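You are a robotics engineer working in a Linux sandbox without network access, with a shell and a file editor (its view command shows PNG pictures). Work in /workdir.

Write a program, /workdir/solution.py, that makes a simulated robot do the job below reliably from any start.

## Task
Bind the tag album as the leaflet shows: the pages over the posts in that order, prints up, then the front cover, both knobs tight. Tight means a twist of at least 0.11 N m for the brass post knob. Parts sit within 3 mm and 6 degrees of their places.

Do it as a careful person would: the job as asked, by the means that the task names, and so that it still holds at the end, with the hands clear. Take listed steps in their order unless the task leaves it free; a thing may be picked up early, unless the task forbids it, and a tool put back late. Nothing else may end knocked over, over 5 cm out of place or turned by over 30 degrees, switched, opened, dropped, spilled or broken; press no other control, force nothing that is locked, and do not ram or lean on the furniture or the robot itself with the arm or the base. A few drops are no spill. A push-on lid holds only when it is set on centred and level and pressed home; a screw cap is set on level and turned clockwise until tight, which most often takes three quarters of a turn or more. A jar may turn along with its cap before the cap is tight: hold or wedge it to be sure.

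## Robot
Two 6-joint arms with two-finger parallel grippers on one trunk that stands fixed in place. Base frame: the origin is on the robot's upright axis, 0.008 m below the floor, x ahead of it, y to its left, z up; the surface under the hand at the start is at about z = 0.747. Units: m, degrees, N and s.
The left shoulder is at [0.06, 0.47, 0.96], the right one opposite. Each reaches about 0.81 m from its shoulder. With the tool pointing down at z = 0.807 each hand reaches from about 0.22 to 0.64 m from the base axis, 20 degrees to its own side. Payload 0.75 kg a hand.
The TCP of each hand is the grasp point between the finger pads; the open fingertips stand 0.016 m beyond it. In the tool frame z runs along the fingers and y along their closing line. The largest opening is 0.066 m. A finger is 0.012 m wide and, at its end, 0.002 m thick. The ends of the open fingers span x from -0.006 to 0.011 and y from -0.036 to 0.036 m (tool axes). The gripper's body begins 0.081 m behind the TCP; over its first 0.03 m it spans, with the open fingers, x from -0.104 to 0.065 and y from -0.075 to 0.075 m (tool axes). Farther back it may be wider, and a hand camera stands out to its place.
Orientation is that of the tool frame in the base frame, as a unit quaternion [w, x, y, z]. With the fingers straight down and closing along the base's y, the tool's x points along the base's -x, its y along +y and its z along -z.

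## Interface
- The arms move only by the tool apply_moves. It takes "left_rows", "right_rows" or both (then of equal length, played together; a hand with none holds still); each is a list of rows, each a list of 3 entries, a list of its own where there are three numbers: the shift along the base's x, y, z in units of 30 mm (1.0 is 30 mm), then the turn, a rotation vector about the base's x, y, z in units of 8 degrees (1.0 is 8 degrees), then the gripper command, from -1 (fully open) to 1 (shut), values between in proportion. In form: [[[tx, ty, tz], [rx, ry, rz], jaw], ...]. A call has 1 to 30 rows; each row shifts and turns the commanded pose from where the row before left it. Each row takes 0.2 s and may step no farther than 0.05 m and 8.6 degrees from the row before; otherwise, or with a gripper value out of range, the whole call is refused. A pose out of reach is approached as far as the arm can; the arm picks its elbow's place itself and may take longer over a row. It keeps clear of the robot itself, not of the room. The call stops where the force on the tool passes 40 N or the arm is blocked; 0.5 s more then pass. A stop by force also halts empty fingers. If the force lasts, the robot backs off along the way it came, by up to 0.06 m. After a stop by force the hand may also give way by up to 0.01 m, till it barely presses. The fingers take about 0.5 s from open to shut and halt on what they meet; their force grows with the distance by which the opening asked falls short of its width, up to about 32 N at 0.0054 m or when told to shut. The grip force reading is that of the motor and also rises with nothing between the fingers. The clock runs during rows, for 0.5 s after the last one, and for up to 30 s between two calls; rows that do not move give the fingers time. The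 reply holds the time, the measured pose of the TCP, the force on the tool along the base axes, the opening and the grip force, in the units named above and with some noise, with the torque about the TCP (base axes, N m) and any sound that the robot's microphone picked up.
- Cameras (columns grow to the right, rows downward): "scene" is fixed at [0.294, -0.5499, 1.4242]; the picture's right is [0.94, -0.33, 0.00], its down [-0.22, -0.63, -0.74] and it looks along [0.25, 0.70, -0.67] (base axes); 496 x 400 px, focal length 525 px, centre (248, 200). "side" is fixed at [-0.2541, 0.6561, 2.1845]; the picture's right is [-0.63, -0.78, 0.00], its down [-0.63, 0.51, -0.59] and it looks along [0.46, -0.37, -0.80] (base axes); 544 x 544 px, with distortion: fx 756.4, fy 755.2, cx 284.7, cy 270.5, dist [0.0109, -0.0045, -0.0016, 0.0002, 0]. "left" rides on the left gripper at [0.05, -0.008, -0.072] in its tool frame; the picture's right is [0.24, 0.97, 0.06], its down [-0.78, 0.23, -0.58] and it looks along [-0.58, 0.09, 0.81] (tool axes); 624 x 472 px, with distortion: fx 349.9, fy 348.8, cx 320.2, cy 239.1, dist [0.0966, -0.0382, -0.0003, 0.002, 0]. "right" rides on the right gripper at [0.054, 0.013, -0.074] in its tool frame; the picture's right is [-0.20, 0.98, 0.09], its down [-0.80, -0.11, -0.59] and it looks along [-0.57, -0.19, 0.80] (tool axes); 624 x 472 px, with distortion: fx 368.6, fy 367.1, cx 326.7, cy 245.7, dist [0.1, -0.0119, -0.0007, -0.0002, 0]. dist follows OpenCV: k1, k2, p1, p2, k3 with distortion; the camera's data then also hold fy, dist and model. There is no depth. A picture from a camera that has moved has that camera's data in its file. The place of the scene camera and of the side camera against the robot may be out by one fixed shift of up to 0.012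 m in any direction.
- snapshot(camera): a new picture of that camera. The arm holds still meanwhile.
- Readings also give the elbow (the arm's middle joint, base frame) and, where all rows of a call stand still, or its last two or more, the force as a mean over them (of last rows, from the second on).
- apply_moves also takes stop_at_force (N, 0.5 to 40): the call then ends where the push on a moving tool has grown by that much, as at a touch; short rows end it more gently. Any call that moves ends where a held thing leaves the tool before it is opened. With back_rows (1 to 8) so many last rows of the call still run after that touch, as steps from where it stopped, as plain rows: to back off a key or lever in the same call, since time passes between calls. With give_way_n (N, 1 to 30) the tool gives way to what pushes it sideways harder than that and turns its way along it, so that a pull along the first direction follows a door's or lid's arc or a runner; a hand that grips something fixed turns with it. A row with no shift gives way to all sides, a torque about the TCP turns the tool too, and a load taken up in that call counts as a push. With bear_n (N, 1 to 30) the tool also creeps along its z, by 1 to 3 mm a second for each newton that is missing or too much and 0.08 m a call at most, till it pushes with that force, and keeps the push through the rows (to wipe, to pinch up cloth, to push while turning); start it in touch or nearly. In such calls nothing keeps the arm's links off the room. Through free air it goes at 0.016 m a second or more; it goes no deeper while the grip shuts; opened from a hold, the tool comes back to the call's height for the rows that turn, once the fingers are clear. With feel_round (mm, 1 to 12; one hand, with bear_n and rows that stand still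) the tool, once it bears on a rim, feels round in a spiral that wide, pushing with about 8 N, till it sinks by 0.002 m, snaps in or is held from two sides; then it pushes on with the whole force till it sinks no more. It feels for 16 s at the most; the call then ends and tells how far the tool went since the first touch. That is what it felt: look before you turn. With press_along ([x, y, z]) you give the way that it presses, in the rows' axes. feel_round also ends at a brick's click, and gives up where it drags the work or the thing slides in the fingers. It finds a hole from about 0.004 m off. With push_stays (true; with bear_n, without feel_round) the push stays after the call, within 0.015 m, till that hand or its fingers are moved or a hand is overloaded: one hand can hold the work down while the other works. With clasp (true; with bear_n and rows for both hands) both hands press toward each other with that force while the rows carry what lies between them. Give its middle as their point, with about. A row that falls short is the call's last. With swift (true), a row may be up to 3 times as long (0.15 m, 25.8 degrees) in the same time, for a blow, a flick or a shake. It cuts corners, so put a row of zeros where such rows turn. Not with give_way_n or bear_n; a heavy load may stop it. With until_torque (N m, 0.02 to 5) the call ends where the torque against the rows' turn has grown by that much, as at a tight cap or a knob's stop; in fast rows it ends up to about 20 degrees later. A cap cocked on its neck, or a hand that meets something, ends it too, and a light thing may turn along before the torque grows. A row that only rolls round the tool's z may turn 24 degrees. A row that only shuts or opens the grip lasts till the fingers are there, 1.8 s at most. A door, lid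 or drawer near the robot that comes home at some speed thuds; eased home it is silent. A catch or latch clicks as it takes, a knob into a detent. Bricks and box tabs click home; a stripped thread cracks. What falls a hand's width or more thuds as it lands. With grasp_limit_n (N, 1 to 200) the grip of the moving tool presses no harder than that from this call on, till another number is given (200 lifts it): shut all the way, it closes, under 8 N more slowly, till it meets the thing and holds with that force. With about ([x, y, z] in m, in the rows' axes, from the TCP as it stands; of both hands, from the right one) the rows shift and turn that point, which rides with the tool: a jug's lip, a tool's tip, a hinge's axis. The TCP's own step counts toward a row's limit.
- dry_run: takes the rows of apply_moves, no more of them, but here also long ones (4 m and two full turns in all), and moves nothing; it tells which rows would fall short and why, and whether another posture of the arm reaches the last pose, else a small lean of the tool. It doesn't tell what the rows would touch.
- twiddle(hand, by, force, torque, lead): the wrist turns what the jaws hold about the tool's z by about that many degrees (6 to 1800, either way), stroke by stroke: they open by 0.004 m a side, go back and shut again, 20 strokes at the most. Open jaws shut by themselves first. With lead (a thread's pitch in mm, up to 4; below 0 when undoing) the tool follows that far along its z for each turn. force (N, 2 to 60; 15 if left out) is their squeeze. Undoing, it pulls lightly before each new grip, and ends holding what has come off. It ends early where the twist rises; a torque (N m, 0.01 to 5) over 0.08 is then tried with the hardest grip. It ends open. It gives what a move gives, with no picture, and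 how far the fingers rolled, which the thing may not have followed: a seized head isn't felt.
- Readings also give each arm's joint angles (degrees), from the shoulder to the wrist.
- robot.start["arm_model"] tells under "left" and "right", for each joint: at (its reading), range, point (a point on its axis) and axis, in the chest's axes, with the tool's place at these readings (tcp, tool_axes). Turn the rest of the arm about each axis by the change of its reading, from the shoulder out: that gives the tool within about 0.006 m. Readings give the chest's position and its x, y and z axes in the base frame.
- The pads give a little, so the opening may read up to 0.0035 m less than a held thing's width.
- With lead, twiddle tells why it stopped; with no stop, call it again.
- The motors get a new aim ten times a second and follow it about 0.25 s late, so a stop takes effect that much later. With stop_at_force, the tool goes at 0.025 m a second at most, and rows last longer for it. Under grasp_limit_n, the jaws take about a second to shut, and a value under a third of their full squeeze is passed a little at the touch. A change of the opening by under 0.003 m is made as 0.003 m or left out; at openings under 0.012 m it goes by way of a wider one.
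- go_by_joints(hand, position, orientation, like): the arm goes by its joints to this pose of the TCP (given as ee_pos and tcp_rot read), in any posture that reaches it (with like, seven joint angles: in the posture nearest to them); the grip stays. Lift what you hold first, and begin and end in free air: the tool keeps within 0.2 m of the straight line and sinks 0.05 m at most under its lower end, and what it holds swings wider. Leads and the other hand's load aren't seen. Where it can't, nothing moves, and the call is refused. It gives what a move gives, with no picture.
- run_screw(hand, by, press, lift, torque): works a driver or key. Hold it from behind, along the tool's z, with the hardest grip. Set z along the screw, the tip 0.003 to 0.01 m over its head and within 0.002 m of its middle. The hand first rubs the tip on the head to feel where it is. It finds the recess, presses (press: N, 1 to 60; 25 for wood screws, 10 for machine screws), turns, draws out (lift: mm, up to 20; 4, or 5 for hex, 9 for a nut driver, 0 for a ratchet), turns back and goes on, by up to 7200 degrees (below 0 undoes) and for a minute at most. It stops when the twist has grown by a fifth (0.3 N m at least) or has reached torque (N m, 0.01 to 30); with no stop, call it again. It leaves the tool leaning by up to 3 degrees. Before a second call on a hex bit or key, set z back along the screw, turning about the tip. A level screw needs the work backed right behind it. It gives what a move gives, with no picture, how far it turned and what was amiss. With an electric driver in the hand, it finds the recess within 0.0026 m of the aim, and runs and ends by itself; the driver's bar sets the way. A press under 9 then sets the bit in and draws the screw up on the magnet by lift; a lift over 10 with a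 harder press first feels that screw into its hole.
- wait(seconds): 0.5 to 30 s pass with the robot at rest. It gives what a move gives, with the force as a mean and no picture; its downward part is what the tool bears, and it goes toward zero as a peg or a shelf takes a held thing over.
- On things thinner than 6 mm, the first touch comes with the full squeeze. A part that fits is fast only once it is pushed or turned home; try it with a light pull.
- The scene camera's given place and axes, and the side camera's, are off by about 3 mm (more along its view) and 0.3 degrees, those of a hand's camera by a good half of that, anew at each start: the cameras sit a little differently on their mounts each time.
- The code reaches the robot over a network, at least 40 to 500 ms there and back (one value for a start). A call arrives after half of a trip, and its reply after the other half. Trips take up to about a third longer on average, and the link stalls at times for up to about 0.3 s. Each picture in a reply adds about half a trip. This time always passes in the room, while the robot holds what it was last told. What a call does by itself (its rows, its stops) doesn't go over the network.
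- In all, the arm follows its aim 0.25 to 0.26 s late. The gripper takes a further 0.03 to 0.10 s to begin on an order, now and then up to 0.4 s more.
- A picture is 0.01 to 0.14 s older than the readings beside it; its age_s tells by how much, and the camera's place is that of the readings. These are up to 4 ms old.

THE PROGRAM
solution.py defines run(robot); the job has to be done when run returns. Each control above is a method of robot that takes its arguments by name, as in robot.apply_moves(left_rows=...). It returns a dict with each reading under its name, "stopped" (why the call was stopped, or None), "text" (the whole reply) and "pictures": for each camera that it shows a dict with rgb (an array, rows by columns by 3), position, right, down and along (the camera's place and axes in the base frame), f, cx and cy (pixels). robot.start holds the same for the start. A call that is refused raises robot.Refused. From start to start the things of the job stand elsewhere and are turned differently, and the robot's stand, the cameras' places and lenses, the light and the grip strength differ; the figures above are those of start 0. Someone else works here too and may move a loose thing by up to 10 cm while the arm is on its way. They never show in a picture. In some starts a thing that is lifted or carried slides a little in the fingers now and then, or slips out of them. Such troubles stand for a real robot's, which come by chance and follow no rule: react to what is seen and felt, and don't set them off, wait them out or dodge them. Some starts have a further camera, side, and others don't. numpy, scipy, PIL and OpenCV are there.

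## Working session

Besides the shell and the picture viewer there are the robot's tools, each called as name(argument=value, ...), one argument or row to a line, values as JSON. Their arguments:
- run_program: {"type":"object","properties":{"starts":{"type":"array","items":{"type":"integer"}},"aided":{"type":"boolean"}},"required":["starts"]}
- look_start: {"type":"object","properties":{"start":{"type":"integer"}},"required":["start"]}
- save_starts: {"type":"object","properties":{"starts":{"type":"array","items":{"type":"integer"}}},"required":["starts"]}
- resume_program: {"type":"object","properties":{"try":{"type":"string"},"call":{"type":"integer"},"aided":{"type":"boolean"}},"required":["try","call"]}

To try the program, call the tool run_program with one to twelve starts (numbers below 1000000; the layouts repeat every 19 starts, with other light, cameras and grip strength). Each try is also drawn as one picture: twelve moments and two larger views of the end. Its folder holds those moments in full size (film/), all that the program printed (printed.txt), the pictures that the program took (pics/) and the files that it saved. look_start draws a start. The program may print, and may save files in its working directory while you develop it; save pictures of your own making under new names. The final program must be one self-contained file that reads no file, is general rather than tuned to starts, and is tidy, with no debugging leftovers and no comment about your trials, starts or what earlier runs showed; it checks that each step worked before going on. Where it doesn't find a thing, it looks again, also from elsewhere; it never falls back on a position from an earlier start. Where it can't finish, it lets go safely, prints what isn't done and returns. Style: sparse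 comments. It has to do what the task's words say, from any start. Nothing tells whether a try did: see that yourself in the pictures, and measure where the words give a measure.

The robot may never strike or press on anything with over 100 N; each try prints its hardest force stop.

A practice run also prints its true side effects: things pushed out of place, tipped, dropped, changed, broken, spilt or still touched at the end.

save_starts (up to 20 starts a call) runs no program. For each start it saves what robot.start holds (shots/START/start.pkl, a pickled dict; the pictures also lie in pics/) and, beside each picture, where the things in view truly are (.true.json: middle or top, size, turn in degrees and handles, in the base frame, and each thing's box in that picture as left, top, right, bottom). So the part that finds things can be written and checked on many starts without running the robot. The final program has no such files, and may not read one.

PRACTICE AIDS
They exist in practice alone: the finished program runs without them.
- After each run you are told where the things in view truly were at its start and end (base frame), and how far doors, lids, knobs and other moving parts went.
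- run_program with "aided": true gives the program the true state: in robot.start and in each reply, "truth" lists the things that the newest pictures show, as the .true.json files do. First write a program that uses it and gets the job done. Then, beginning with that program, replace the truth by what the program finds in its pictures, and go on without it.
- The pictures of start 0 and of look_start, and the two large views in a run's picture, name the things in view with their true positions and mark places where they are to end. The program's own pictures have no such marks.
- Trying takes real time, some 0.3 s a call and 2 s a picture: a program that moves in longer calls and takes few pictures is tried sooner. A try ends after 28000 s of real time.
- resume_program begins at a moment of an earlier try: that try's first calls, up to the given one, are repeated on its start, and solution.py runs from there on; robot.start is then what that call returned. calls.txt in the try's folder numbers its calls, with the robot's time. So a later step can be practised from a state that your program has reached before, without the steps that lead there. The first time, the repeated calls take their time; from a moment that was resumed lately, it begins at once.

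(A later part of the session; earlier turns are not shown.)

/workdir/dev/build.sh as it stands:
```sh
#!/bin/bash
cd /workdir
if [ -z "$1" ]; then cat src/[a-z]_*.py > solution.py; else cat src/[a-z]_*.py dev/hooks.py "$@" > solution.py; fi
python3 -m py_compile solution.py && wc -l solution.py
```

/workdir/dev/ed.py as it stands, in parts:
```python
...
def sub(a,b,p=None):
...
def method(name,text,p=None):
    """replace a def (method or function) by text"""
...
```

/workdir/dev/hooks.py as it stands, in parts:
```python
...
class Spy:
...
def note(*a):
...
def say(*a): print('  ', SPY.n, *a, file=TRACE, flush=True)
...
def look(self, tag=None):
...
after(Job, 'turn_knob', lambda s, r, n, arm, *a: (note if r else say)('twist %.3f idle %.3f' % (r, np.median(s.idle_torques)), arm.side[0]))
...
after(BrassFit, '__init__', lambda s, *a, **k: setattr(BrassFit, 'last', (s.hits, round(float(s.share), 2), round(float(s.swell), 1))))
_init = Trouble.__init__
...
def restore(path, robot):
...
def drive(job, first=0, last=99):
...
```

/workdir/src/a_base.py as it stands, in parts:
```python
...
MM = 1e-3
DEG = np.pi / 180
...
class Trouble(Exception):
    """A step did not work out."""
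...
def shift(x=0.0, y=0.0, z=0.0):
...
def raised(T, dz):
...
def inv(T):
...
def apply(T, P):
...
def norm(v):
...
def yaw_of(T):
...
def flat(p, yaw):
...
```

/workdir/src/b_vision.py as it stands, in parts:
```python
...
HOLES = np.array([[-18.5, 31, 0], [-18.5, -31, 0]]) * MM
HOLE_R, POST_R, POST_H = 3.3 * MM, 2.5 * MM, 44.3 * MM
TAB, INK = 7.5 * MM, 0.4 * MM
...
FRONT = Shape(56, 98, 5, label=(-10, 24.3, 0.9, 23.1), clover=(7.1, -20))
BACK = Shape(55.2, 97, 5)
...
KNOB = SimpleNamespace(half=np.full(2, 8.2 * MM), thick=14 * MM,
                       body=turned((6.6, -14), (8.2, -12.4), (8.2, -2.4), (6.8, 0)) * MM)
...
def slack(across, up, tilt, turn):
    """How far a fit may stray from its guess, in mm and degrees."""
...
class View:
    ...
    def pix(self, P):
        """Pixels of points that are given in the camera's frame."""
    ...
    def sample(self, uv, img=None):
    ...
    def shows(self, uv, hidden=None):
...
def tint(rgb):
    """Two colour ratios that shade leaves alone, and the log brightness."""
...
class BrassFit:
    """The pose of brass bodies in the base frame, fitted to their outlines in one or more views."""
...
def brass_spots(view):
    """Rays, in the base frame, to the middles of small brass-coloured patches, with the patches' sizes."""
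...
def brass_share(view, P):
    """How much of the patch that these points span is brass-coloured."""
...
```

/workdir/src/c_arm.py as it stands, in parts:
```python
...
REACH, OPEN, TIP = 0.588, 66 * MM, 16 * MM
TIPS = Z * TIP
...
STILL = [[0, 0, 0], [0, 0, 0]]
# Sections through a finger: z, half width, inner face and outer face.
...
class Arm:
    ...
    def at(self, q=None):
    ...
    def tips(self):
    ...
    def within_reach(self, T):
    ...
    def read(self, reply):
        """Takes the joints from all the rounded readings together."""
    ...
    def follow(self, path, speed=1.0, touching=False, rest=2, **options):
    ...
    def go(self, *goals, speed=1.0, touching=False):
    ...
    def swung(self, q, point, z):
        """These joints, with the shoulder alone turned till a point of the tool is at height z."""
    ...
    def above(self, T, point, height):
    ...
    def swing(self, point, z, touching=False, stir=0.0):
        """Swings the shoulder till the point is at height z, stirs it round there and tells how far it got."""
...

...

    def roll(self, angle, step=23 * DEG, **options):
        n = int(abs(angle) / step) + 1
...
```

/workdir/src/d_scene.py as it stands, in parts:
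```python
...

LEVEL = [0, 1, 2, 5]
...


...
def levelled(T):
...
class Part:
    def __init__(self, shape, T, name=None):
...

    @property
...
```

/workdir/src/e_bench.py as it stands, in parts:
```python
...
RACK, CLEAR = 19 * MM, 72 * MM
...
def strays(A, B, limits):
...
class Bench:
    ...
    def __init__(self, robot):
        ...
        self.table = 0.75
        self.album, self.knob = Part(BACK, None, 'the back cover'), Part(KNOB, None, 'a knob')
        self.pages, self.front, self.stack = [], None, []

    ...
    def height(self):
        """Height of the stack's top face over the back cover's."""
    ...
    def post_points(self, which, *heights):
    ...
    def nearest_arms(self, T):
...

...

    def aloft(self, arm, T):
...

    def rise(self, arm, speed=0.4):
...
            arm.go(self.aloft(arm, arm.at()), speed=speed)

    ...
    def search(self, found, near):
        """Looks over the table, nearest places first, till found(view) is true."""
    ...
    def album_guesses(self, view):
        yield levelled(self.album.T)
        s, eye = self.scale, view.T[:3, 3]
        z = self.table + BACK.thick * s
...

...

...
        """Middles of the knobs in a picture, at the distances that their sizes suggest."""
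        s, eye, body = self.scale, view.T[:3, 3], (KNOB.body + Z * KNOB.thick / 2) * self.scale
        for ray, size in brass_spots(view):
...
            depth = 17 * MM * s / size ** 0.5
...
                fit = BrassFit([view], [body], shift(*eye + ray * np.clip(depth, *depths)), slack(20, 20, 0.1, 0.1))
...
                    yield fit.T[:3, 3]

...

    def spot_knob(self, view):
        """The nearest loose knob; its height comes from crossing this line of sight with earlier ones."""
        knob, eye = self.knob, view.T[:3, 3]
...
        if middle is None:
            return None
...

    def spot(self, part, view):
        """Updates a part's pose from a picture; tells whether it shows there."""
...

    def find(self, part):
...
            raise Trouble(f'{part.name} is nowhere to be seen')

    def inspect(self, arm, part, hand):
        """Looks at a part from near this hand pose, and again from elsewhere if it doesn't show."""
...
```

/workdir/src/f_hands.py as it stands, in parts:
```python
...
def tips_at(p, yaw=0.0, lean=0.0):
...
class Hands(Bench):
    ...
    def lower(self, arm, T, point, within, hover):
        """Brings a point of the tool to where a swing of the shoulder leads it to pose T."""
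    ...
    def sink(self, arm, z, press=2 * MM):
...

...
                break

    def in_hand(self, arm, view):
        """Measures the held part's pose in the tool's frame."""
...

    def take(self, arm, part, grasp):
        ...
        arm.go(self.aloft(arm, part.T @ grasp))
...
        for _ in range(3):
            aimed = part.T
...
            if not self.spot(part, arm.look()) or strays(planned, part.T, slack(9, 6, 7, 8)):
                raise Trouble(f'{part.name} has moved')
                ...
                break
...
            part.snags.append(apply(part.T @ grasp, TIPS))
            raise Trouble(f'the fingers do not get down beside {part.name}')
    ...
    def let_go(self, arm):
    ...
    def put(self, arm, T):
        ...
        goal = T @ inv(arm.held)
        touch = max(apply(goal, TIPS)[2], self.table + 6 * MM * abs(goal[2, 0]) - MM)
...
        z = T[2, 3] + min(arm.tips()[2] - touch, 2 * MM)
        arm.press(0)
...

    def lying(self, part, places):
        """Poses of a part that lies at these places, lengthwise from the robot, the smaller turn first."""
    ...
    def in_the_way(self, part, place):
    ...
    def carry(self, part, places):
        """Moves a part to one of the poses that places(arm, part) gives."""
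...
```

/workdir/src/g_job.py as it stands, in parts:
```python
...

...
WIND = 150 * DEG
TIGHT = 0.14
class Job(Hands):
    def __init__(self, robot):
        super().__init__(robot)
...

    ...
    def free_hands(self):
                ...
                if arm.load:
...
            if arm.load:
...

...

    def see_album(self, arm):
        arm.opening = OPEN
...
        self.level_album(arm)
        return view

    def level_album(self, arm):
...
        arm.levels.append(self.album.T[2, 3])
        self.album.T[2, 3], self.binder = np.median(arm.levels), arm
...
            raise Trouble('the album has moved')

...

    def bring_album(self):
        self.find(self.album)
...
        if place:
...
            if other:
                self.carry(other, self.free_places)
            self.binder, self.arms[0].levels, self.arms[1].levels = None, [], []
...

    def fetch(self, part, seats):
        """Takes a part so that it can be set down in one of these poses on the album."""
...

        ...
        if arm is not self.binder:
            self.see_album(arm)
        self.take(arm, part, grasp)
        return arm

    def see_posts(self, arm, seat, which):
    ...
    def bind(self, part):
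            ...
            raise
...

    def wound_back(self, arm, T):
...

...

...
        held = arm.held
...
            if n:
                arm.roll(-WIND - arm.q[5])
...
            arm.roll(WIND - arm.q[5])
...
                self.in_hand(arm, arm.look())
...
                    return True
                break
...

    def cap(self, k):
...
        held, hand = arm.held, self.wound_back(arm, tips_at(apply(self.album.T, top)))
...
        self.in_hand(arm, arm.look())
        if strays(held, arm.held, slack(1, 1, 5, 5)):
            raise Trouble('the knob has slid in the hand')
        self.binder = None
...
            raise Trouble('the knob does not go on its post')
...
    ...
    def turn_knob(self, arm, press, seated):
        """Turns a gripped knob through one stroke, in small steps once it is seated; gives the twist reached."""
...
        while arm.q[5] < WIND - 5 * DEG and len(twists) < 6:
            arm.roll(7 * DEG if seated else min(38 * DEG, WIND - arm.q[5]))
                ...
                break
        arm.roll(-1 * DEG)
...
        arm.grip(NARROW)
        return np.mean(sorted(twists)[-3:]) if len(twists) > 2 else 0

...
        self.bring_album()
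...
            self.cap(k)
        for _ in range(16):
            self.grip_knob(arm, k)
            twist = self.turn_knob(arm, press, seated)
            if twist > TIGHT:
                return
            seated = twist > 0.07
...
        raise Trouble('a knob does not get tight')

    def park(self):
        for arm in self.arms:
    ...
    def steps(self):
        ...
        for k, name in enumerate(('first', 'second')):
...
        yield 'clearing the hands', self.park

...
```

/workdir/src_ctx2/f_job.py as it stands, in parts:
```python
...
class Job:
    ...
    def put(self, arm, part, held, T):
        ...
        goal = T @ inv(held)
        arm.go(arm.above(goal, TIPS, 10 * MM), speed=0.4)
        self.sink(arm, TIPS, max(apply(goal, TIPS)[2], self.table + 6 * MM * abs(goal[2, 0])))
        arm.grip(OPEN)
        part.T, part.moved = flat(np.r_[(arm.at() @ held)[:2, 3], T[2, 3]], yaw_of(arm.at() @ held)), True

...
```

```bash
cd /workdir && python3 - <<'E'
exec(open('/workdir/dev/ed.py').read())
method('press','''
    def press(self, force, q=None):
        """Leans on what the hand rests on with about this force, from these joints if they are given."""
        q = self.q if q is None else np.r_[q[:5], self.q[5]]
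        depth = force * norm((self.tips() - self.shoulder)[:2]) ** 2 / STIFFNESS
        self.follow([self.swung(q, TIPS, self.tips()[2] - depth)], touching=True, rest=0)
''')
sub("TIPS = Z * TIP\n","TIPS = Z * TIP\nSTIFFNESS = 150\n")
method('aloft','''
    def clear(self, arm):
        """The height at which the fingertips travel; the filled album is only just lifted."""
        return self.table + (14 * MM if arm.load is self.album and self.stack else CLEAR)

    def aloft(self, arm, T):
        return arm.within_reach(raised(T, max(self.clear(arm) - apply(T, TIPS)[2], 0)))
''')
sub("if arm.tips()[2] < self.table + CLEAR - 8 * MM:","if arm.tips()[2] < self.clear(arm) - 8 * MM:")
method('loose_knobs','''
    def knobs_in(self, view):
        """Middles of the knobs in a picture, at the distances that their sizes suggest."""
        s, eye, body = self.scale, view.T[:3, 3], (KNOB.body + Z * KNOB.thick / 2) * self.scale
        for ray, size in brass_spots(view):
            depths = (self.table + np.array([55, 7]) * MM - eye[2]) / min(ray[2], -0.01)
            depth = 17 * MM * s / size ** 0.5
            if ray[2] < -0.3 and 0.7 * depths[0] < depth < 1.5 * depths[1]:
                fit = BrassFit([view], [body], shift(*eye + ray * np.clip(depth, *depths)), slack(20, 20, 0.1, 0.1))
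                if fit.good and fit.hits[0] >= 24 and brass_share(view, apply(fit.T, body)) > 0.6:
                    yield fit.T[:3, 3]
''')
sub("""        middle = min(self.loose_knobs(view), key=lambda p: norm(p - knob.T[:3, 3]), default=None)
""","""        loose = [p for p in self.knobs_in(view) if -12 * MM < p[2] - self.table < 30 * MM and not self.in_album(p)]
        middle = min(loose, key=lambda p: norm(p - knob.T[:3, 3]), default=None)
""")
sub("""    def spot_knob(""","""    def in_album(self, p):
        return np.all(np.abs(apply(inv(self.album.T), p)[:2]) < (BACK.half + [0, TAB]) * self.scale)

    def spot_knob(""")
sub("Part(BACK, None, 'the back cover'), Part(KNOB, None, 'a knob')","Part(BACK, None, 'the back cover'), Part(KNOB, None, 'a knob')")
method('find','''
    def find(self, part):
        if part.lost and not self.search(lambda view: self.spot(part, view), part.T[:3, 3]):
            raise Trouble(f'{part.name} is nowhere to be seen')
''')
sub("""        self.shape, self.T, self.name, self.tints = shape, T, name, []
        self.lost, self.sights, self.snags = T is None, [], []
""","""        self.shape, self.T, self.name, self.lost = shape, FIRST_LOOK if T is None else T, name, T is None
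        self.tints, self.sights, self.snags = [], [], []
""")
sub("LEVEL = [0, 1, 2, 5]\n","LEVEL = [0, 1, 2, 5]\nFIRST_LOOK = shift(0.54, -0.28, 0.76)\n")
sub("""        if self.album.T is not None:
            yield levelled(self.album.T)
""","""        yield levelled(self.album.T)
""")
sub("""        planned, hover = part.T, (18 if small else 14) * MM + self.height() * (part is self.album)
        for _ in range(3):
            aimed = part.T
            self.lower(arm, part.T @ grasp, TIPS, 0.8 * MM if small else 1.2 * MM, hover)
""","""        planned, pile = part.T, self.height() * (part is self.album)
        for _ in range(3):
            aimed = part.T
            self.lower(arm, raised(part.T @ grasp, pile), TIPS, *np.array((0.8, 18) if small else (1.2, 14)) * MM)
""")
sub("""        if not self.sink(arm, apply(part.T @ grasp, TIPS)[2], 0 if small else 2 * MM):
""","""        z = apply(part.T @ grasp, TIPS)[2]
        if pile and self.sink(arm, z + pile):
            arm.go(raised(part.T @ grasp, 3 * MM), speed=0.15, touching=True)
        if arm.tips()[2] > z + 25 * MM or not self.sink(arm, z, 0 if small else 2 * MM):
""")
sub("""        arm.go(arm.above(goal, TIPS, 10 * MM), speed=0.4)
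        touch = max(apply(goal, TIPS)[2], self.table + 6 * MM * abs(goal[2, 0]) - MM)
        self.sink(arm, touch, 6 * MM)
""","""        touch = max(apply(goal, TIPS)[2], self.table + 6 * MM * abs(goal[2, 0]) - MM)
        arm.go(arm.above(goal, TIPS, (self.clear(arm) - self.table) / 2), speed=0.4)
        self.touch_down(arm, touch - 6 * MM)
""")
sub("""    def in_hand(""","""    def touch_down(self, arm, lowest):
        for z in np.linspace(arm.tips()[2], lowest, int(abs(arm.tips()[2] - lowest) / (16 * MM)) + 2)[1:]:
            if arm.swing(TIPS, z, True) > z + 8 * MM:
                break

    def in_hand(""")
sub("self.sink(arm, self.table + RACK)","self.touch_down(arm, self.table)")
sub("WORK = (0.31, 0.0)\n","MIDDLE, ASIDE = (0.31, 0.0), (0.285, -0.15)\n")
sub("self.binder, self.knob_place, self.idle_torques = None, None, []","self.binder, self.idle_torques = None, [0.03]")
sub("        self.knob.T = self.knob_place = self.front.T\n","")
method('see_album','''
    def see_album(self, arm):
        arm.opening = OPEN
        view = self.inspect(arm, self.album, self.over_album(arm))
        self.level_album(arm)
        return view
''')
method('level_album','''
    def level_album(self, arm):
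        """Takes the album's height as the median of what this arm has seen."""
        arm.levels.append(self.album.T[2, 3])
        self.album.T[2, 3], self.binder = np.median(arm.levels), arm
        if self.better_place():
            raise Trouble('the album has moved')
''')
method('at_hand','''
    def better_place(self):
        """Where the album should go: between the arms for the pages, near one of them for the knobs."""
        place, leeway = (ASIDE, 0.07) if self.front in self.stack else (MIDDLE, 0.03)
        return place if norm(self.album.T[:2, 3] - place) > leeway else None
''')
method('bring_album','''
    def bring_album(self):
        self.find(self.album)
        place = self.better_place()
        if place:
            other = self.in_the_way(self.album, place)
            if other:
                self.carry(other, self.free_places)
            self.binder, self.arms[0].levels, self.arms[1].levels = None, [], []
            self.carry(self.album, lambda arm, part: self.lying(part, [place]))
''')
sub("""            self.see_album(arm)
            if not self.at_hand():
                raise Trouble('the album has moved')
""","""            self.see_album(arm)
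""")
sub("""        self.album.T = raised(levelled(part.T), -self.height())
        self.level_album(arm)
""","""        arm.levels.append(part.T[2, 3] - self.height())
        self.album.T = flat(np.r_[part.T[:2, 3], np.median(arm.levels)], yaw_of(part.T))
""")
method('cap','''
    def holds(self, arm):
        """Pulls lightly on the knob in the hand, and sees whether the cover comes along."""
        before = arm.look()
        arm.swing(TIPS, arm.tips()[2] + 6 * MM, True)
        after = arm.look()
        edges = np.vstack([FRONT.P + FRONT.N * d * MM for d in (-2, -1, 1, 2)])
        edges = apply(raised(self.album.T, self.height()), edges * self.scale)
        old, new = (view.pix(apply(inv(view.T), edges)) for view in (before, after))
        seen = before.shows(old) & after.shows(new)
        along, behind = (norm(tint(before.sample(old)) - tint(after.sample(uv)))[seen].sum() for uv in (old, new))
        return along < behind

    def start_thread(self, arm, point, z):
        """Turns the knob on the post's tip till it sinks into the thread."""
        held = arm.held
        for n in range(3):
            if n:
                arm.roll(-WIND - arm.q[5])
            if arm.swing(point, z - 6 * MM, True) > z - 2.5 * MM:
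                arm.swing(point, z - 5 * MM, True, (1.2 + 0.5 * n) * MM)
            arm.roll(WIND - arm.q[5])
            if apply(arm.at(), point)[2] < z - 2.8 * MM:
                self.in_hand(arm, arm.look())
                if not strays(held, arm.held, slack(0.7, 0.7, 5, 5)):
                    return True
                break
        return self.holds(arm)

    def cap(self, k):
        """Sets a knob on a post."""
        top = (HOLES[k] + Z * (POST_H + KNOB.thick)) * self.scale
        arm = self.fetch(self.knob, [flat(top, yaw * DEG) for yaw in (0, 90, -90)])
        held, hand = arm.held, self.wound_back(arm, tips_at(apply(self.album.T, top)))
        point, z = self.offer(arm, flat(top, yaw_of(inv(self.album.T) @ hand @ held)), [k])
        self.in_hand(arm, arm.look())
        if strays(held, arm.held, slack(1, 1, 5, 5)):
            raise Trouble('the knob has slid in the hand')
        self.binder = None
        if not self.start_thread(arm, point, z):
            raise Trouble('the knob does not go on its post')
        arm.swing(point, z - 5 * MM, True)
        arm.press(0)
        self.let_go(arm)
        self.knob = Part(KNOB, None, self.knob.name)
''')
sub("""        twists = []
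        arm.press(press if seated else 8 * MM)
""","""        twists, start = [], arm.q
        arm.press(press if seated else 5)
""")
sub("""        arm.roll(-1 * DEG)
        arm.press(0)
""","""        arm.roll(-1 * DEG)
        arm.press(0, start)
""")
method('tighten','''
    def fasten(self, k, seated=False):
        """Runs a knob down its post, pressing the album on the table so that it doesn't turn along."""
        self.bring_album()
        arm, press = self.nearest_arms(self.album.T)[0], 8
        knobs = list(self.knobs_in(self.see_album(arm)))
        if not any(norm(p - self.post_points([k], self.height() + 9 * MM)[0]) < 14 * MM for p in knobs):
            self.cap(k)
        for _ in range(16):
            self.grip_knob(arm, k)
            twist = self.turn_knob(arm, press, seated)
            if twist > TIGHT:
                return
            seated = twist > 0.07
            press = min(press + 2 * seated, 14)
        raise Trouble('a knob does not get tight')
''')
sub("""            yield f'setting the {name} knob on', self.cap, k
            yield f'tightening the {name} knob', self.tighten, k
        yield 'checking the first knob', self.tighten, 0, True
""","""            yield f'screwing the {name} knob on', self.fasten, k
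        yield 'checking the first knob', self.fasten, 0, True
""")
sub("after(BrassFit,","after(Job, 'holds', lambda s, r, *a: note('holds', r))\nafter(Job, 'start_thread', lambda s, r, n, arm, point, z: say('start', r, n, 'depth %.1f' % ((z - apply(arm.at(), point)[2]) / MM)))\nafter(BrassFit,",'/workdir/dev/hooks.py')
E
cat > dev/res.sh <<'E'
#!/bin/bash
# res.sh RUN CALL [LAST]: dev build that resumes from a kept state
cd /workdir; R=$(ls -d runs/$1* | head -1)
cat > dev/xr.py <<X
def run(robot):
    robot = Spy(robot); robot.n = $2
    k, job = restore('/workdir/$R/state_$2.pkl', robot)
    $4
    drive(job, k, ${3:-99})
X
dev/build.sh dev/xr.py
E
chmod +x dev/res.sh; dev/res.sh 024_start1 278 99 "job.knob = Part(KNOB, None, 'a knob'); job.idle_torques = [.03]"
grep -h "aim calls" runs/024*/trace.txt | awk '{c[$4]++} END {for (k in c) print k, c[k]}' | sort -n | tr '\n' ';'; awk '($1>=177 && $1<=251)' runs/024_start2/trace.txt | cut -c1-150 | grep -v in_hand
```

```text
1764 solution.py
0 21;1 30;2 8;3 9;4 1;6 1;7 2;   177 spot right the green page [309.63   0.26 764.74] yaw -89.2 tilt 0.0 [([0.316, 0.002, 0.763], -90.0, 0)]
   179 spot right the pink page [ 628.16 -226.4   760.06] yaw -93.7 tilt 0.0 [([0.633, -0.227, 0.759], -94.0, 0)]
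   182 aim calls 1 [ 0.33  0.29 -0.03]
   183 spot right the pink page [ 627.95 -226.47  760.02] yaw -93.7 tilt 0.0 [([0.633, -0.227, 0.759], -94.0, 0)]
   184 swing miss 1.1 z 754.9 True
   191 posts calls 5 [308.23  -0.16 746.33] yaw -90.1 tilt 0.0 (array([52, 23]), 0.91, -0.5) [([0.31, 0.001, 0.767], -90.0, 0)]
   193 aim calls 1 [-0.12  0.23 -0.19]
   194 swing miss -0.7 z 796.0
   194 aim calls 0 [-0.34  0.13 -0.12]
   195 swing miss -0.8 z 785.4 True
   201 spot right the pink page False [([0.314, 0.002, 0.767], -91.0, 0)]
   203 spot right the pink page False [([0.314, 0.002, 0.767], -91.0, 0)]
   205 spot right the pink page False [([0.314, 0.002, 0.767], -91.0, 0)]
205 TROUBLE the pink page is not where it was ['attempt', 'bind', 'inspect']
   207 spot right the pink page False [([0.314, 0.002, 0.767], -91.0, 0)]
   210 spot left the pink page [308.05   1.5  770.08] yaw -90.3 tilt 0.0 [([0.314, 0.002, 0.767], -91.0, 0)]
   213 spot right the pink page False [([0.314, 0.002, 0.767], -91.0, 0)]
   215 spot right the pink page False [([0.314, 0.002, 0.767], -91.0, 0)]
   217 spot right the pink page False [([0.314, 0.002, 0.767], -91.0, 0)]
217 TROUBLE the pink page is not where it was ['attempt', 'bind', 'inspect']
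   219 spot right the pink page False [([0.314, 0.002, 0.767], -91.0, 0)]
   222 spot left the pink page [307.77   1.73 770.2 ] yaw -90.3 tilt 0.0 [([0.314, 0.002, 0.767], -91.0, 0)]
   225 spot right the pink page False [([0.314, 0.002, 0.767], -91.0, 0)]
   227 spot right the pink page False [([0.314, 0.002, 0.767], -91.0, 0)]
   229 spot right the pink page False [([0.314, 0.002, 0.767], -91.0, 0)]
229 TROUBLE the pink page is not where it was ['attempt', 'bind', 'inspect']
   231 spot right the pink page False [([0.314, 0.002, 0.767], -91.0, 0)]
   234 spot left the pink page [307.93   1.54 770.31] yaw -90.3 tilt 0.0 [([0.314, 0.002, 0.767], -91.0, 0)]
   237 spot right the pink page False [([0.314, 0.002, 0.767], -91.0, 0)]
   239 spot right the pink page False [([0.314, 0.002, 0.767], -91.0, 0)]
   241 spot right the pink page False [([0.314, 0.002, 0.767], -91.0, 0)]
241 TROUBLE the pink page is not where it was ['attempt', 'bind', 'inspect']
   243 spot right the pink page False [([0.314, 0.002, 0.767], -91.0, 0)]
   246 spot left the pink page [307.99   1.53 770.3 ] yaw -90.3 tilt 0.0 [([0.314, 0.002, 0.767], -91.0, 0)]
   249 spot right the pink page False [([0.314, 0.002, 0.767], -91.0, 0)]
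   251 spot right the pink page [308.71   0.33 769.22] yaw -90.1 tilt 0.0 [([0.314, 0.002, 0.767], -91.0, 0)]
```

resume_program(
  try="024_start1",
  call=278,
  aided=true,
)

```text
start 1: the program ran to its end; ended at 1075 s after 495 calls; force stops 0; side effects: none; picture: runs/025_start1/film.png
truly, at the start (base frame, m): album back cover middle [0.516, -0.005, 0.762], turned 48.0 degrees; blue album page middle [0.584, 0.138, 0.756], turned 76.0 degrees; yellow album page middle [0.63, -0.261, 0.758], turned 76.0 degrees; red album page middle [0.618, -0.17, 0.758], turned -81.0 degrees; green album page middle [0.442, 0.231, 0.756], turned -90.0 degrees; pink album page middle [0.478, -0.282, 0.758], turned -77.0 degrees; purple album page middle [0.478, -0.18, 0.758], turned 71.0 degrees; orange album page middle [0.449, 0.125, 0.756], turned 86.0 degrees; album front cover middle [0.578, 0.243, 0.756], turned -102.0 degrees; brass post knob middle [0.627, -0.325, 0.754], turned -12.0 degrees; brass post knob middle [0.527, -0.363, 0.754], turned -145.0 degrees; page board middle [0.512, 0.186, 0.746], turned -87.0 degrees; yellow t-shirt middle [0.41, -0.741, 0.766], its own corners (two of the hem, then the upper outer ends) [[0.474, -0.753, 0.74], [0.438, -0.668, 0.74], [0.405, -0.644, 0.74], [0.461, -0.818, 0.74]], the middle of its top edge [0.309, -0.729, 0.74], 20% lying open
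truly, at the end (base frame, m): album back cover middle [0.319, -0.179, 0.762], turned 26.0 degrees; blue album page middle [0.318, -0.175, 0.745], turned 27.0 degrees; yellow album page middle [0.318, -0.176, 0.75], turned 27.0 degrees; red album page middle [0.318, -0.175, 0.754], turned 27.0 degrees; green album page middle [0.317, -0.175, 0.758], turned 26.0 degrees; pink album page middle [0.319, -0.176, 0.763], turned 26.0 degrees; purple album page middle [0.319, -0.175, 0.767], turned 26.0 degrees; orange album page middle [0.319, -0.176, 0.771], turned 26.0 degrees; album front cover middle [0.321, -0.179, 0.776], turned 26.0 degrees; brass post knob middle [0.317, -0.213, 0.785], turned 59.0 degrees; brass post knob middle [0.29, -0.16, 0.785], turned -113.0 degrees; cover board middle [0.552, -0.26, 0.747], turned -84.0 degrees; page board middle [0.512, 0.186, 0.746], turned -87.0 degrees; yellow t-shirt middle [0.41, -0.741, 0.766], its own corners (two of the hem, then the upper outer ends) [[0.474, -0.753, 0.74], [0.438, -0.668, 0.74], [0.405, -0.644, 0.74], [0.461, -0.818, 0.74]], the middle of its top edge [0.309, -0.729, 0.74], 20% lying open
marks [278, 480, 752, 771] clock 1074.6
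480 twist 0.198 idle 0.020 r
495 TROUBLE the fingers do not get down beside a knob ['fetch', 'carry', 'take']
503 TROUBLE a knob cannot be taken where it lies ['cap', 'fetch', 'carry']
527 TROUBLE the knob has slid in the hand ['attempt', 'fasten', 'cap']
726 twist 0.115 idle 0.021 r
752 twist 0.350 idle 0.025 r
771 twist 0.152 idle 0.025 r
773 DONE
```

```bash
cd /workdir && ls . src dev runs && wc -l src/*.py && cat src/a_base.py src/c_arm.py
```

```text
.:
__pycache__
dev
old
pics
runs
shots
solution.py
src
src_ctx2
start0
v

dev:
build.sh
cams004.pkl
ed.py
edges.pkl
fits004.pkl
full.py
hooks.py
lib.py
mont.py
ov.py
ov2.py
res.sh
sheet.py
show.py
t1.py
t10.py
t11.py
t12.py
t13.py
t14.py
t15.py
t16.py
t17.py
t18.py
t19.py
t2.py
t20.py
t21.py
t22.py
t23.py
t24.py
t25.py
t26.py
t27.py
t3.py
t4.py
t5.py
t6.py
t7.py
t8.py
t9.py
tr.py
x1.py
x2.py
x3.py
x4.py
x5.py
x6.py
x7.py
xr.py

runs:
002_start0
003_start0
004_start0
004_start10
004_start4
005_start0
005_start5
006_start0
006_start5
008_start0
008_start14
009_start0
009_start14
010_start14
011_start14
012_start14
013_start14
014_start14
015_start14
016_start14
017_start14
018_start14
019_start14
020_start14
021_start14
022_start14
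023_start1
023_start2
024_start1
024_start2
025_start1

src:
a_base.py
b_vision.py
c_arm.py
d_scene.py
e_bench.py
f_hands.py
g_job.py
   93 src/a_base.py
  397 src/b_vision.py
  294 src/c_arm.py
  107 src/d_scene.py
  268 src/e_bench.py
  198 src/f_hands.py
  317 src/g_job.py
 1674 total
"""Binds the tag album: pages in the leaflet's order, the front cover, then both knobs."""
import itertools
from types import SimpleNamespace

import cv2
import numpy as np
from scipy.ndimage import gaussian_filter1d
from scipy.optimize import least_squares, linear_sum_assignment
from scipy.spatial.transform import Rotation

MM = 1e-3
DEG = np.pi / 180
X, Y, Z = np.eye(3)
DOWN = np.diag([-1.0, 1.0, -1.0])


class Trouble(Exception):
    """A step did not work out."""


# ---------------------------------------------------------------- geometry

def rot(v):
    return cv2.Rodrigues(np.asarray(v, float))[0]


def rotvec(R):
    return Rotation.from_matrix(R).as_rotvec()


def pose(R=np.eye(3), p=(0, 0, 0)):
    T = np.eye(4)
    T[:3, :3], T[:3, 3] = R, p
    return T


def shift(x=0.0, y=0.0, z=0.0):
    return pose(p=(x, y, z))


def raised(T, dz):
    return shift(z=dz) @ T


def inv(T):
    return pose(T[:3, :3].T, -T[:3, :3].T @ T[:3, 3])


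def apply(T, P):
    return np.asarray(P) @ T[:3, :3].T + T[:3, 3]


def twist(d):
    return pose(rot(d[3:]), d[:3])


def untwist(T):
    return np.r_[T[:3, 3], rotvec(T[:3, :3])]


def step_to(A, B):
    """The shift and the turn, in base axes, that lead from one pose to another."""
    return np.r_[B[:3, 3] - A[:3, 3], rotvec(B[:3, :3] @ A[:3, :3].T)]


def norm(v):
    return np.linalg.norm(v, axis=-1)


def unit(v):
    return v / (norm(v)[..., None] + 1e-12)


def wrap(a):
    return (a + np.pi) % (2 * np.pi) - np.pi


def yaw_of(T):
    return np.arctan2(T[1, 0] - T[0, 1], T[0, 0] + T[1, 1])


def tilt_of(T):
    return np.arccos(np.clip(T[2, 2], -1, 1))


def flat(p, yaw):
    return pose(rot(Z * yaw), p)


def ring(n):
    a = np.arange(n) * 2 * np.pi / n
    return np.c_[np.cos(a), np.sin(a), np.zeros(n)]



# ---------------------------------------------------------------- the arms

JOINTS = [0, 1, 3, 4, 5, 6]
SHOULDER, WRIST = 1, [3, 4, 5]
FRICTION = np.array([0.18, 1.27, 0.4, 0.15, 0.22, 0.16]) * DEG
SCATTER = np.array([0.1, 0.2, 0.2, 0.1, 0.15, 0.1]) * DEG
REACH, OPEN, TIP = 0.588, 66 * MM, 16 * MM
TIPS = Z * TIP
STIFFNESS = 150
STILL = [[0, 0, 0], [0, 0, 0]]
# Sections through a finger: z, half width, inner face and outer face.
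FINGER = np.array([(16.3, 4.8, 0, 2), (-29, 17.5, 3, 17), (-36, 23, 4, 22), (-50, 28, 5, 32)]) * MM
# Corners of the hand with a page in it, and the front and top of the robot's own base plate with a margin.
HAND = np.array([*itertools.product((-58, 58), (-36, 36), (16,)), *itertools.product((-104, 65), (-75, 75), (-81, -111))]) * MM
PLATE_X, PLATE_Z = 0.178, 0.865


class Halted(Trouble):
    """A move was cut short."""


def hand_pose(p, yaw=0.0, lean=0.0):
    """Fingers down, turned by yaw and leaning so that they point away from the camera."""
    return pose(rot(Z * yaw) @ rot(-Y * lean) @ DOWN, p)


def heading(T):
    return np.arctan2(-T[0, 1], T[1, 1])


class Arm:
    """One arm. Joint values are readings; poses are true ones, after the calibration."""

    def __init__(self, robot, side):
        start, model = robot.start, robot.start['arm_model'][side]
        self.robot, self.side, self.other = robot, side, None
        chest = np.round(start['chest position'], 3)
        self.q0 = np.array(model['at'])[JOINTS] * DEG
        self.range = np.array(model['range'])[JOINTS] * DEG
        self.points = np.array(model['point'])[JOINTS] + chest
        self.axes = unit(np.array(model['axis'])[JOINTS])
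        self.T0 = pose(Rotation.from_matrix(np.transpose(model['tool_axes'])).as_matrix(), model['tcp'] + chest)
        self.shoulder, self.wrist = self.points[1], apply(inv(self.T0), self.points[4])
        self.sign = np.sign(self.shoulder[1])
        self.offset, self.mount_error = np.zeros(6), np.zeros(6)
        self.read(start)
        self.lens = View(robot.snapshot(camera=side)['pictures'][side])
        self.mount = inv(self.at()) @ self.lens.T
        self.mask_margin = 14
        self.command, self.opening, self.queue = self.q.copy(), OPEN, []
        self.load, self.held, self.levels = None, None, []
        # Lag filter: errors of the commanded pose (6), sag gains (3) and a local joint bias (6).
        self.lag = np.r_[np.zeros(6), np.array([-3.2, -1.0, 0.5]) * DEG, np.zeros(6)]
        self.lag_cov = np.diag(np.r_[np.zeros(6), np.array([0.7, 1.2, 1.0]) * DEG, SCATTER] ** 2)
        self.lose_command()

    def chain(self, q):
        """The model's tool pose, Jacobian and joint points at these angles."""
        T, A, P = np.eye(4), np.zeros((6, 3)), np.zeros((6, 3))
        for j, (axis, point) in enumerate(zip(self.axes, self.points)):
            A[j], P[j] = T[:3, :3] @ axis, apply(T, point)
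            R = rot(axis * (q[j] - self.q0[j]))
            T = T @ pose(R, point - R @ point)
        T = T @ self.T0
        return T, np.vstack([np.cross(A, T[:3, 3] - P).T, A.T]), P

    def at(self, q=None):
        return self.chain((self.q if q is None else q) + self.offset)[0]

    def tips(self):
        return apply(self.at(), TIPS)

    def eye(self):
        return self.mount @ twist(self.mount_error)

    def stretch(self, T):
        return norm(apply(T, self.wrist) - self.shoulder)

    def within_reach(self, T):
        out = apply(T, self.wrist) - self.shoulder
        beyond = norm(out[:2]) - np.sqrt(max(REACH ** 2 - out[2] ** 2, 0))
        return shift(*(-unit(out[:2]) * max(beyond, 0))) @ T

    def solve(self, T, q=None):
        """Joint readings for a true pose."""
        fresh = q is None
        if fresh:
            out, out0 = apply(T, self.wrist) - self.shoulder, self.points[4] - self.shoulder
            swing = wrap(np.arctan2(out[1], out[0]) - np.arctan2(out0[1], out0[0]))
            q = np.r_[self.q0[0] + swing * self.axes[0, 2], np.array([35, 70, 0, 75, 0]) * DEG]
            F, J, _ = self.chain(q)
            q[5] = wrap(heading(T) - heading(F)) * np.sign(J[5, 5])
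        for _ in range(40):
            F, J, _ = self.chain(q + self.offset)
            miss = step_to(F, T)
            if np.abs(miss).max() < 1e-5:
                return np.r_[q[:5], wrap(q[5])] if fresh else q
            step = np.linalg.solve(J.T @ J + 1e-7 * np.eye(6), J.T @ miss)
            q = q + step * min(1, 0.3 / np.abs(step).max())
            q[2] = max(q[2], 15 * DEG)
        raise Trouble(f'a pose is out of the {self.side} arm\'s reach')

    def can(self, T):
        x, _, z = apply(T, HAND).T
        if self.stretch(T) > REACH + 1e-4 or np.any((x < PLATE_X) & (z < PLATE_Z)):
            return False
        try:
            q = self.solve(T)
        except Trouble:
            return False
        spare = np.array([5, 1, 5, 10, 6, 18]) * DEG
        return bool(np.all((q > self.range[:, 0] + spare) & (q < self.range[:, 1] - spare)) and q[4] > 15 * DEG)

    def read(self, reply):
        """Takes the joints from all the rounded readings together."""
        q = np.array(reply[f'{self.side}_joint angles'])[JOINTS] * DEG
        F, J, P = self.chain(q)
        R = Rotation.from_quat(np.roll(reply[f'{self.side}_tcp_rot'], -1)).as_matrix()
        elbow = np.zeros((3, 6))
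        elbow[:, :2] = np.cross(J[3:, :2].T, P[2] - P[:2]).T
        rounding = np.repeat([1.5e-4, 8e-4, 3e-4, 7e-4, 7e-4], 3)
        miss = np.r_[reply[f'{self.side}_ee_pos'] - F[:3, 3], rotvec(R @ F[:3, :3].T),
                     reply[f'{self.side}_elbow'] - P[2], np.zeros(6)]
        rows = np.vstack([J, elbow, np.eye(6)]) / rounding[:, None]
        self.q = q + np.linalg.lstsq(rows, miss / rounding, rcond=None)[0]
        self.width = reply[f'{self.side}_grip_width']
        self.torque = -R[:, 2] @ reply[f'{self.side}_ft_torque']

    def lag_rows(self, q):
        """How the filter's states add to command minus reading."""
        F, J, P = self.chain(q)
        A = J[3:].T
        arm, tool = np.sum(np.cross(P[4] - P, Z) * A, 1), A @ np.cross(F[:3, 2], Z) * 0.1
        sag = np.zeros((6, 3))
        sag[[1, 2, 4], [0, 1, 2]] = -arm[1], -arm[2] - 0.6 * tool[2], -tool[4]
        axes = np.eye(6)
        axes[3:, 3:] = F[:3, :3]
        return np.hstack([-np.linalg.solve(J, axes), sag, np.eye(6)])

    def lose_command(self):
        self.command = self.q + self.lag_rows(self.q) @ self.lag
        self.lag_cov[:6] = self.lag_cov[:, :6] = 0
        self.lag_cov[:6, :6] = np.diag(np.r_[np.array([4, 4, 10]) * MM, np.full(3, DEG)] ** 2)
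        self.queue = []

    def learn(self, before, way):
        """Updates the lag filter after a move through free air."""
        fade = np.r_[np.ones(9), np.full(6, np.exp(-norm(self.q - before) / (25 * DEG) - 0.03))]
        self.lag *= fade
        P = self.lag_cov * np.outer(fade, fade) + np.diag((1 - fade ** 2) * np.r_[np.zeros(9), 1.3 * SCATTER] ** 2)
        H = self.lag_rows(self.q)
        miss = self.command - self.q - FRICTION * way - H @ self.lag
        noise = np.where(way == 0, 3 * FRICTION + 0.5 * DEG, SCATTER) ** 2
        gain = P @ H.T @ np.linalg.inv(H @ P @ H.T + np.diag(noise))
        self.lag += gain @ miss
        self.lag_cov = P - gain @ H @ P
        self.command = self.command - H[:, :6] @ self.lag[:6]
        self.lag[:6] = 0

    def plan(self, path, speed=1.0, rest=1):
        """Queues rows along these joint values, each joint led by its friction."""
        last = self.q
        self.before, self.way = self.q, np.zeros(6)
        for q in path:
            self.way = np.where(np.abs(q - last) > 0.02 * DEG, np.sign(q - last), self.way)
            goal, last = q + self.lag_rows(q) @ self.lag + FRICTION * self.way, q
            for n in itertools.count(1):
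                poses = [self.chain(c)[0] for c in np.linspace(self.command, goal, n + 1)]
                steps = np.array([step_to(a, b).reshape(2, 3) for a, b in zip(poses, poses[1:])])
                if np.all(norm(steps) < [0.045 * speed, 8.4 * DEG]):
                    break
            self.queue += [[(p / 0.03).tolist(), (r / (8 * DEG)).tolist()] for p, r in steps]
            self.command = goal
        self.queue += [STILL] * rest

    def play(self, touching=False, **options):
        """Plays the queued rows, together with any that the other arm has waiting."""
        arms = [arm for arm in (self, self.other) if arm.queue]
        while any(arm.queue for arm in arms):
            n = min(30, max(len(arm.queue) for arm in arms))
            rows = {}
            for arm in arms:
                jaw = float(np.clip(1 - 2 * arm.opening / OPEN, -1, 1))
                rows[f'{arm.side}_rows'] = [row + [jaw] for row in (arm.queue + [STILL] * n)[:n]]
                arm.queue = arm.queue[n:]
            reply = self.robot.apply_moves(**rows, **options)
            self.read(reply)
            self.other.read(reply)
            if reply['stopped']:
                for arm in arms:
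                    arm.lose_command()
                raise Halted(f'the {self.side} arm was stopped: {reply["stopped"]}')
        for arm in arms:
            if arm is not self or not touching:
                arm.learn(arm.before, arm.way)

    def follow(self, path, speed=1.0, touching=False, rest=2, **options):
        self.plan(path, speed, rest)
        self.play(touching, **options)

    def route(self, *goals):
        """Joint values along straight lines through these poses, turning the way the wrist allows."""
        path = [self.q]
        for goal in goals:
            here, J, _ = self.chain(path[-1] + self.offset)
            rough = (self.solve(goal) - path[-1])[[0, 5]] @ np.sign(J[5, [0, 5]])
            turn = rough + wrap(heading(goal) - heading(here) - rough)
            tip = rotvec(rot(-Z * turn) @ goal[:3, :3] @ here[:3, :3].T)
            line = goal[:3, 3] - here[:3, 3]
            n = int(max(norm(line) / 0.038, np.hypot(turn, norm(tip)) / (8 * DEG))) + 1
            for a in np.arange(1, n) / n:
                T = pose(rot(Z * turn * a) @ rot(tip * a) @ here[:3, :3], here[:3, 3] + line * a)
                path.append(self.solve(self.within_reach(T), path[-1]))
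            path.append(self.solve(goal, path[-1]))
        return path[1:]

    def go(self, *goals, speed=1.0, touching=False):
        if self.queue:
            self.play()
        self.follow(self.route(*goals), speed, touching)

    def grip(self, opening, force=None):
        self.opening = opening
        self.queue.append(STILL)
        self.play(True, **({} if force is None else {'grasp_limit_n': force}))

    def swung(self, q, point, z):
        """These joints, with the shoulder alone turned till a point of the tool is at height z."""
        q = q.copy()
        for _ in range(3):
            F, J, P = self.chain(q + self.offset)
            p = apply(F, point)
            q[SHOULDER] += (z - p[2]) / np.cross(J[3:, SHOULDER], p - P[SHOULDER])[2]
        return q

    def above(self, T, point, height):
        return self.at(self.swung(self.solve(T), point, apply(T, point)[2] + height))

    def aim(self, T, point, within, turn=1 * DEG, tries=7):
        """Trims the wrist, so that a swing of the shoulder brings the point to where T has it."""
        goal = apply(T, point)
        for n in range(tries + 1):
            F, J, P = self.chain(self.swung(self.q, point, goal[2]) + self.offset)
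            p = apply(F, point)
            miss = np.r_[(goal - p)[:2], wrap(heading(T) - heading(F))]
            if n == tries or norm(miss / [within, within, turn]) < 1 + 0.1 * n:
                return miss
            A = J[3:, WRIST].T
            trim = np.zeros(6)
            trim[WRIST] = np.linalg.solve(np.vstack([np.cross(A, p - P[WRIST]).T[:2], A[:, 2]]), miss)
            share = np.abs(trim[WRIST]) / [within / 0.2, within / 0.2, turn]
            trim[WRIST] *= (share > 0.5) | (share == share.max())
            # Small steps stick, so each joint takes a run-up.
            run_up = self.q + trim - np.sign(trim) * np.maximum(np.abs(trim), 1.3 * DEG)
            self.follow([run_up, run_up, self.q + trim])

    def swing(self, point, z, touching=False, stir=0.0):
        """Swings the shoulder till the point is at height z, stirs it round there and tells how far it got."""
        goal = self.swung(self.q, point, z)
        path = list(np.linspace(self.q, goal, int(abs(goal - self.q)[SHOULDER] / (0.6 * DEG)) + 2)[1:])
        if stir:
            path += [goal + np.r_[0, 0, 0, d] * stir / 0.2 for d in ring(8)] + [goal]
        self.follow(path, touching=touching)
        return apply(self.at(), point)[2]

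    def press(self, force, q=None):
        """Leans on what the hand rests on with about this force, from these joints if they are given."""
        q = self.q if q is None else np.r_[q[:5], self.q[5]]
        depth = force * norm((self.tips() - self.shoulder)[:2]) ** 2 / STIFFNESS
        self.follow([self.swung(q, TIPS, self.tips()[2] - depth)], touching=True, rest=0)

    def roll(self, angle, step=23 * DEG, **options):
        n = int(abs(angle) / step) + 1
        turn = self.chain(self.command)[1][3:, 5] * angle / n
        self.command = self.command + np.r_[np.zeros(5), angle]
        self.queue += [[[0, 0, 0], (turn / (8 * DEG)).tolist()]] * n
        self.play(True, **options)

    def blot_fingers(self, view, width):
        back = inv(self.eye())
        for side in (-1, 1):
            cuts = [[(x, side * (width / 2 + y), z) for x in (-half, half) for y in faces] for z, half, *faces in FINGER]
            for a, b in zip(cuts, cuts[1:]):
                view.blot(view.hidden, apply(back, a + b), self.mask_margin)

    def look(self):
        view = View(self.robot.snapshot(camera=self.side)['pictures'][self.side])
        F, J, _ = self.chain(self.q)
        self.q = self.q + np.linalg.solve(J, step_to(F, view.T @ inv(self.mount)))
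        view.T, view.arm = self.at() @ self.eye(), self
        self.blot_fingers(view, self.width)
        return view
```

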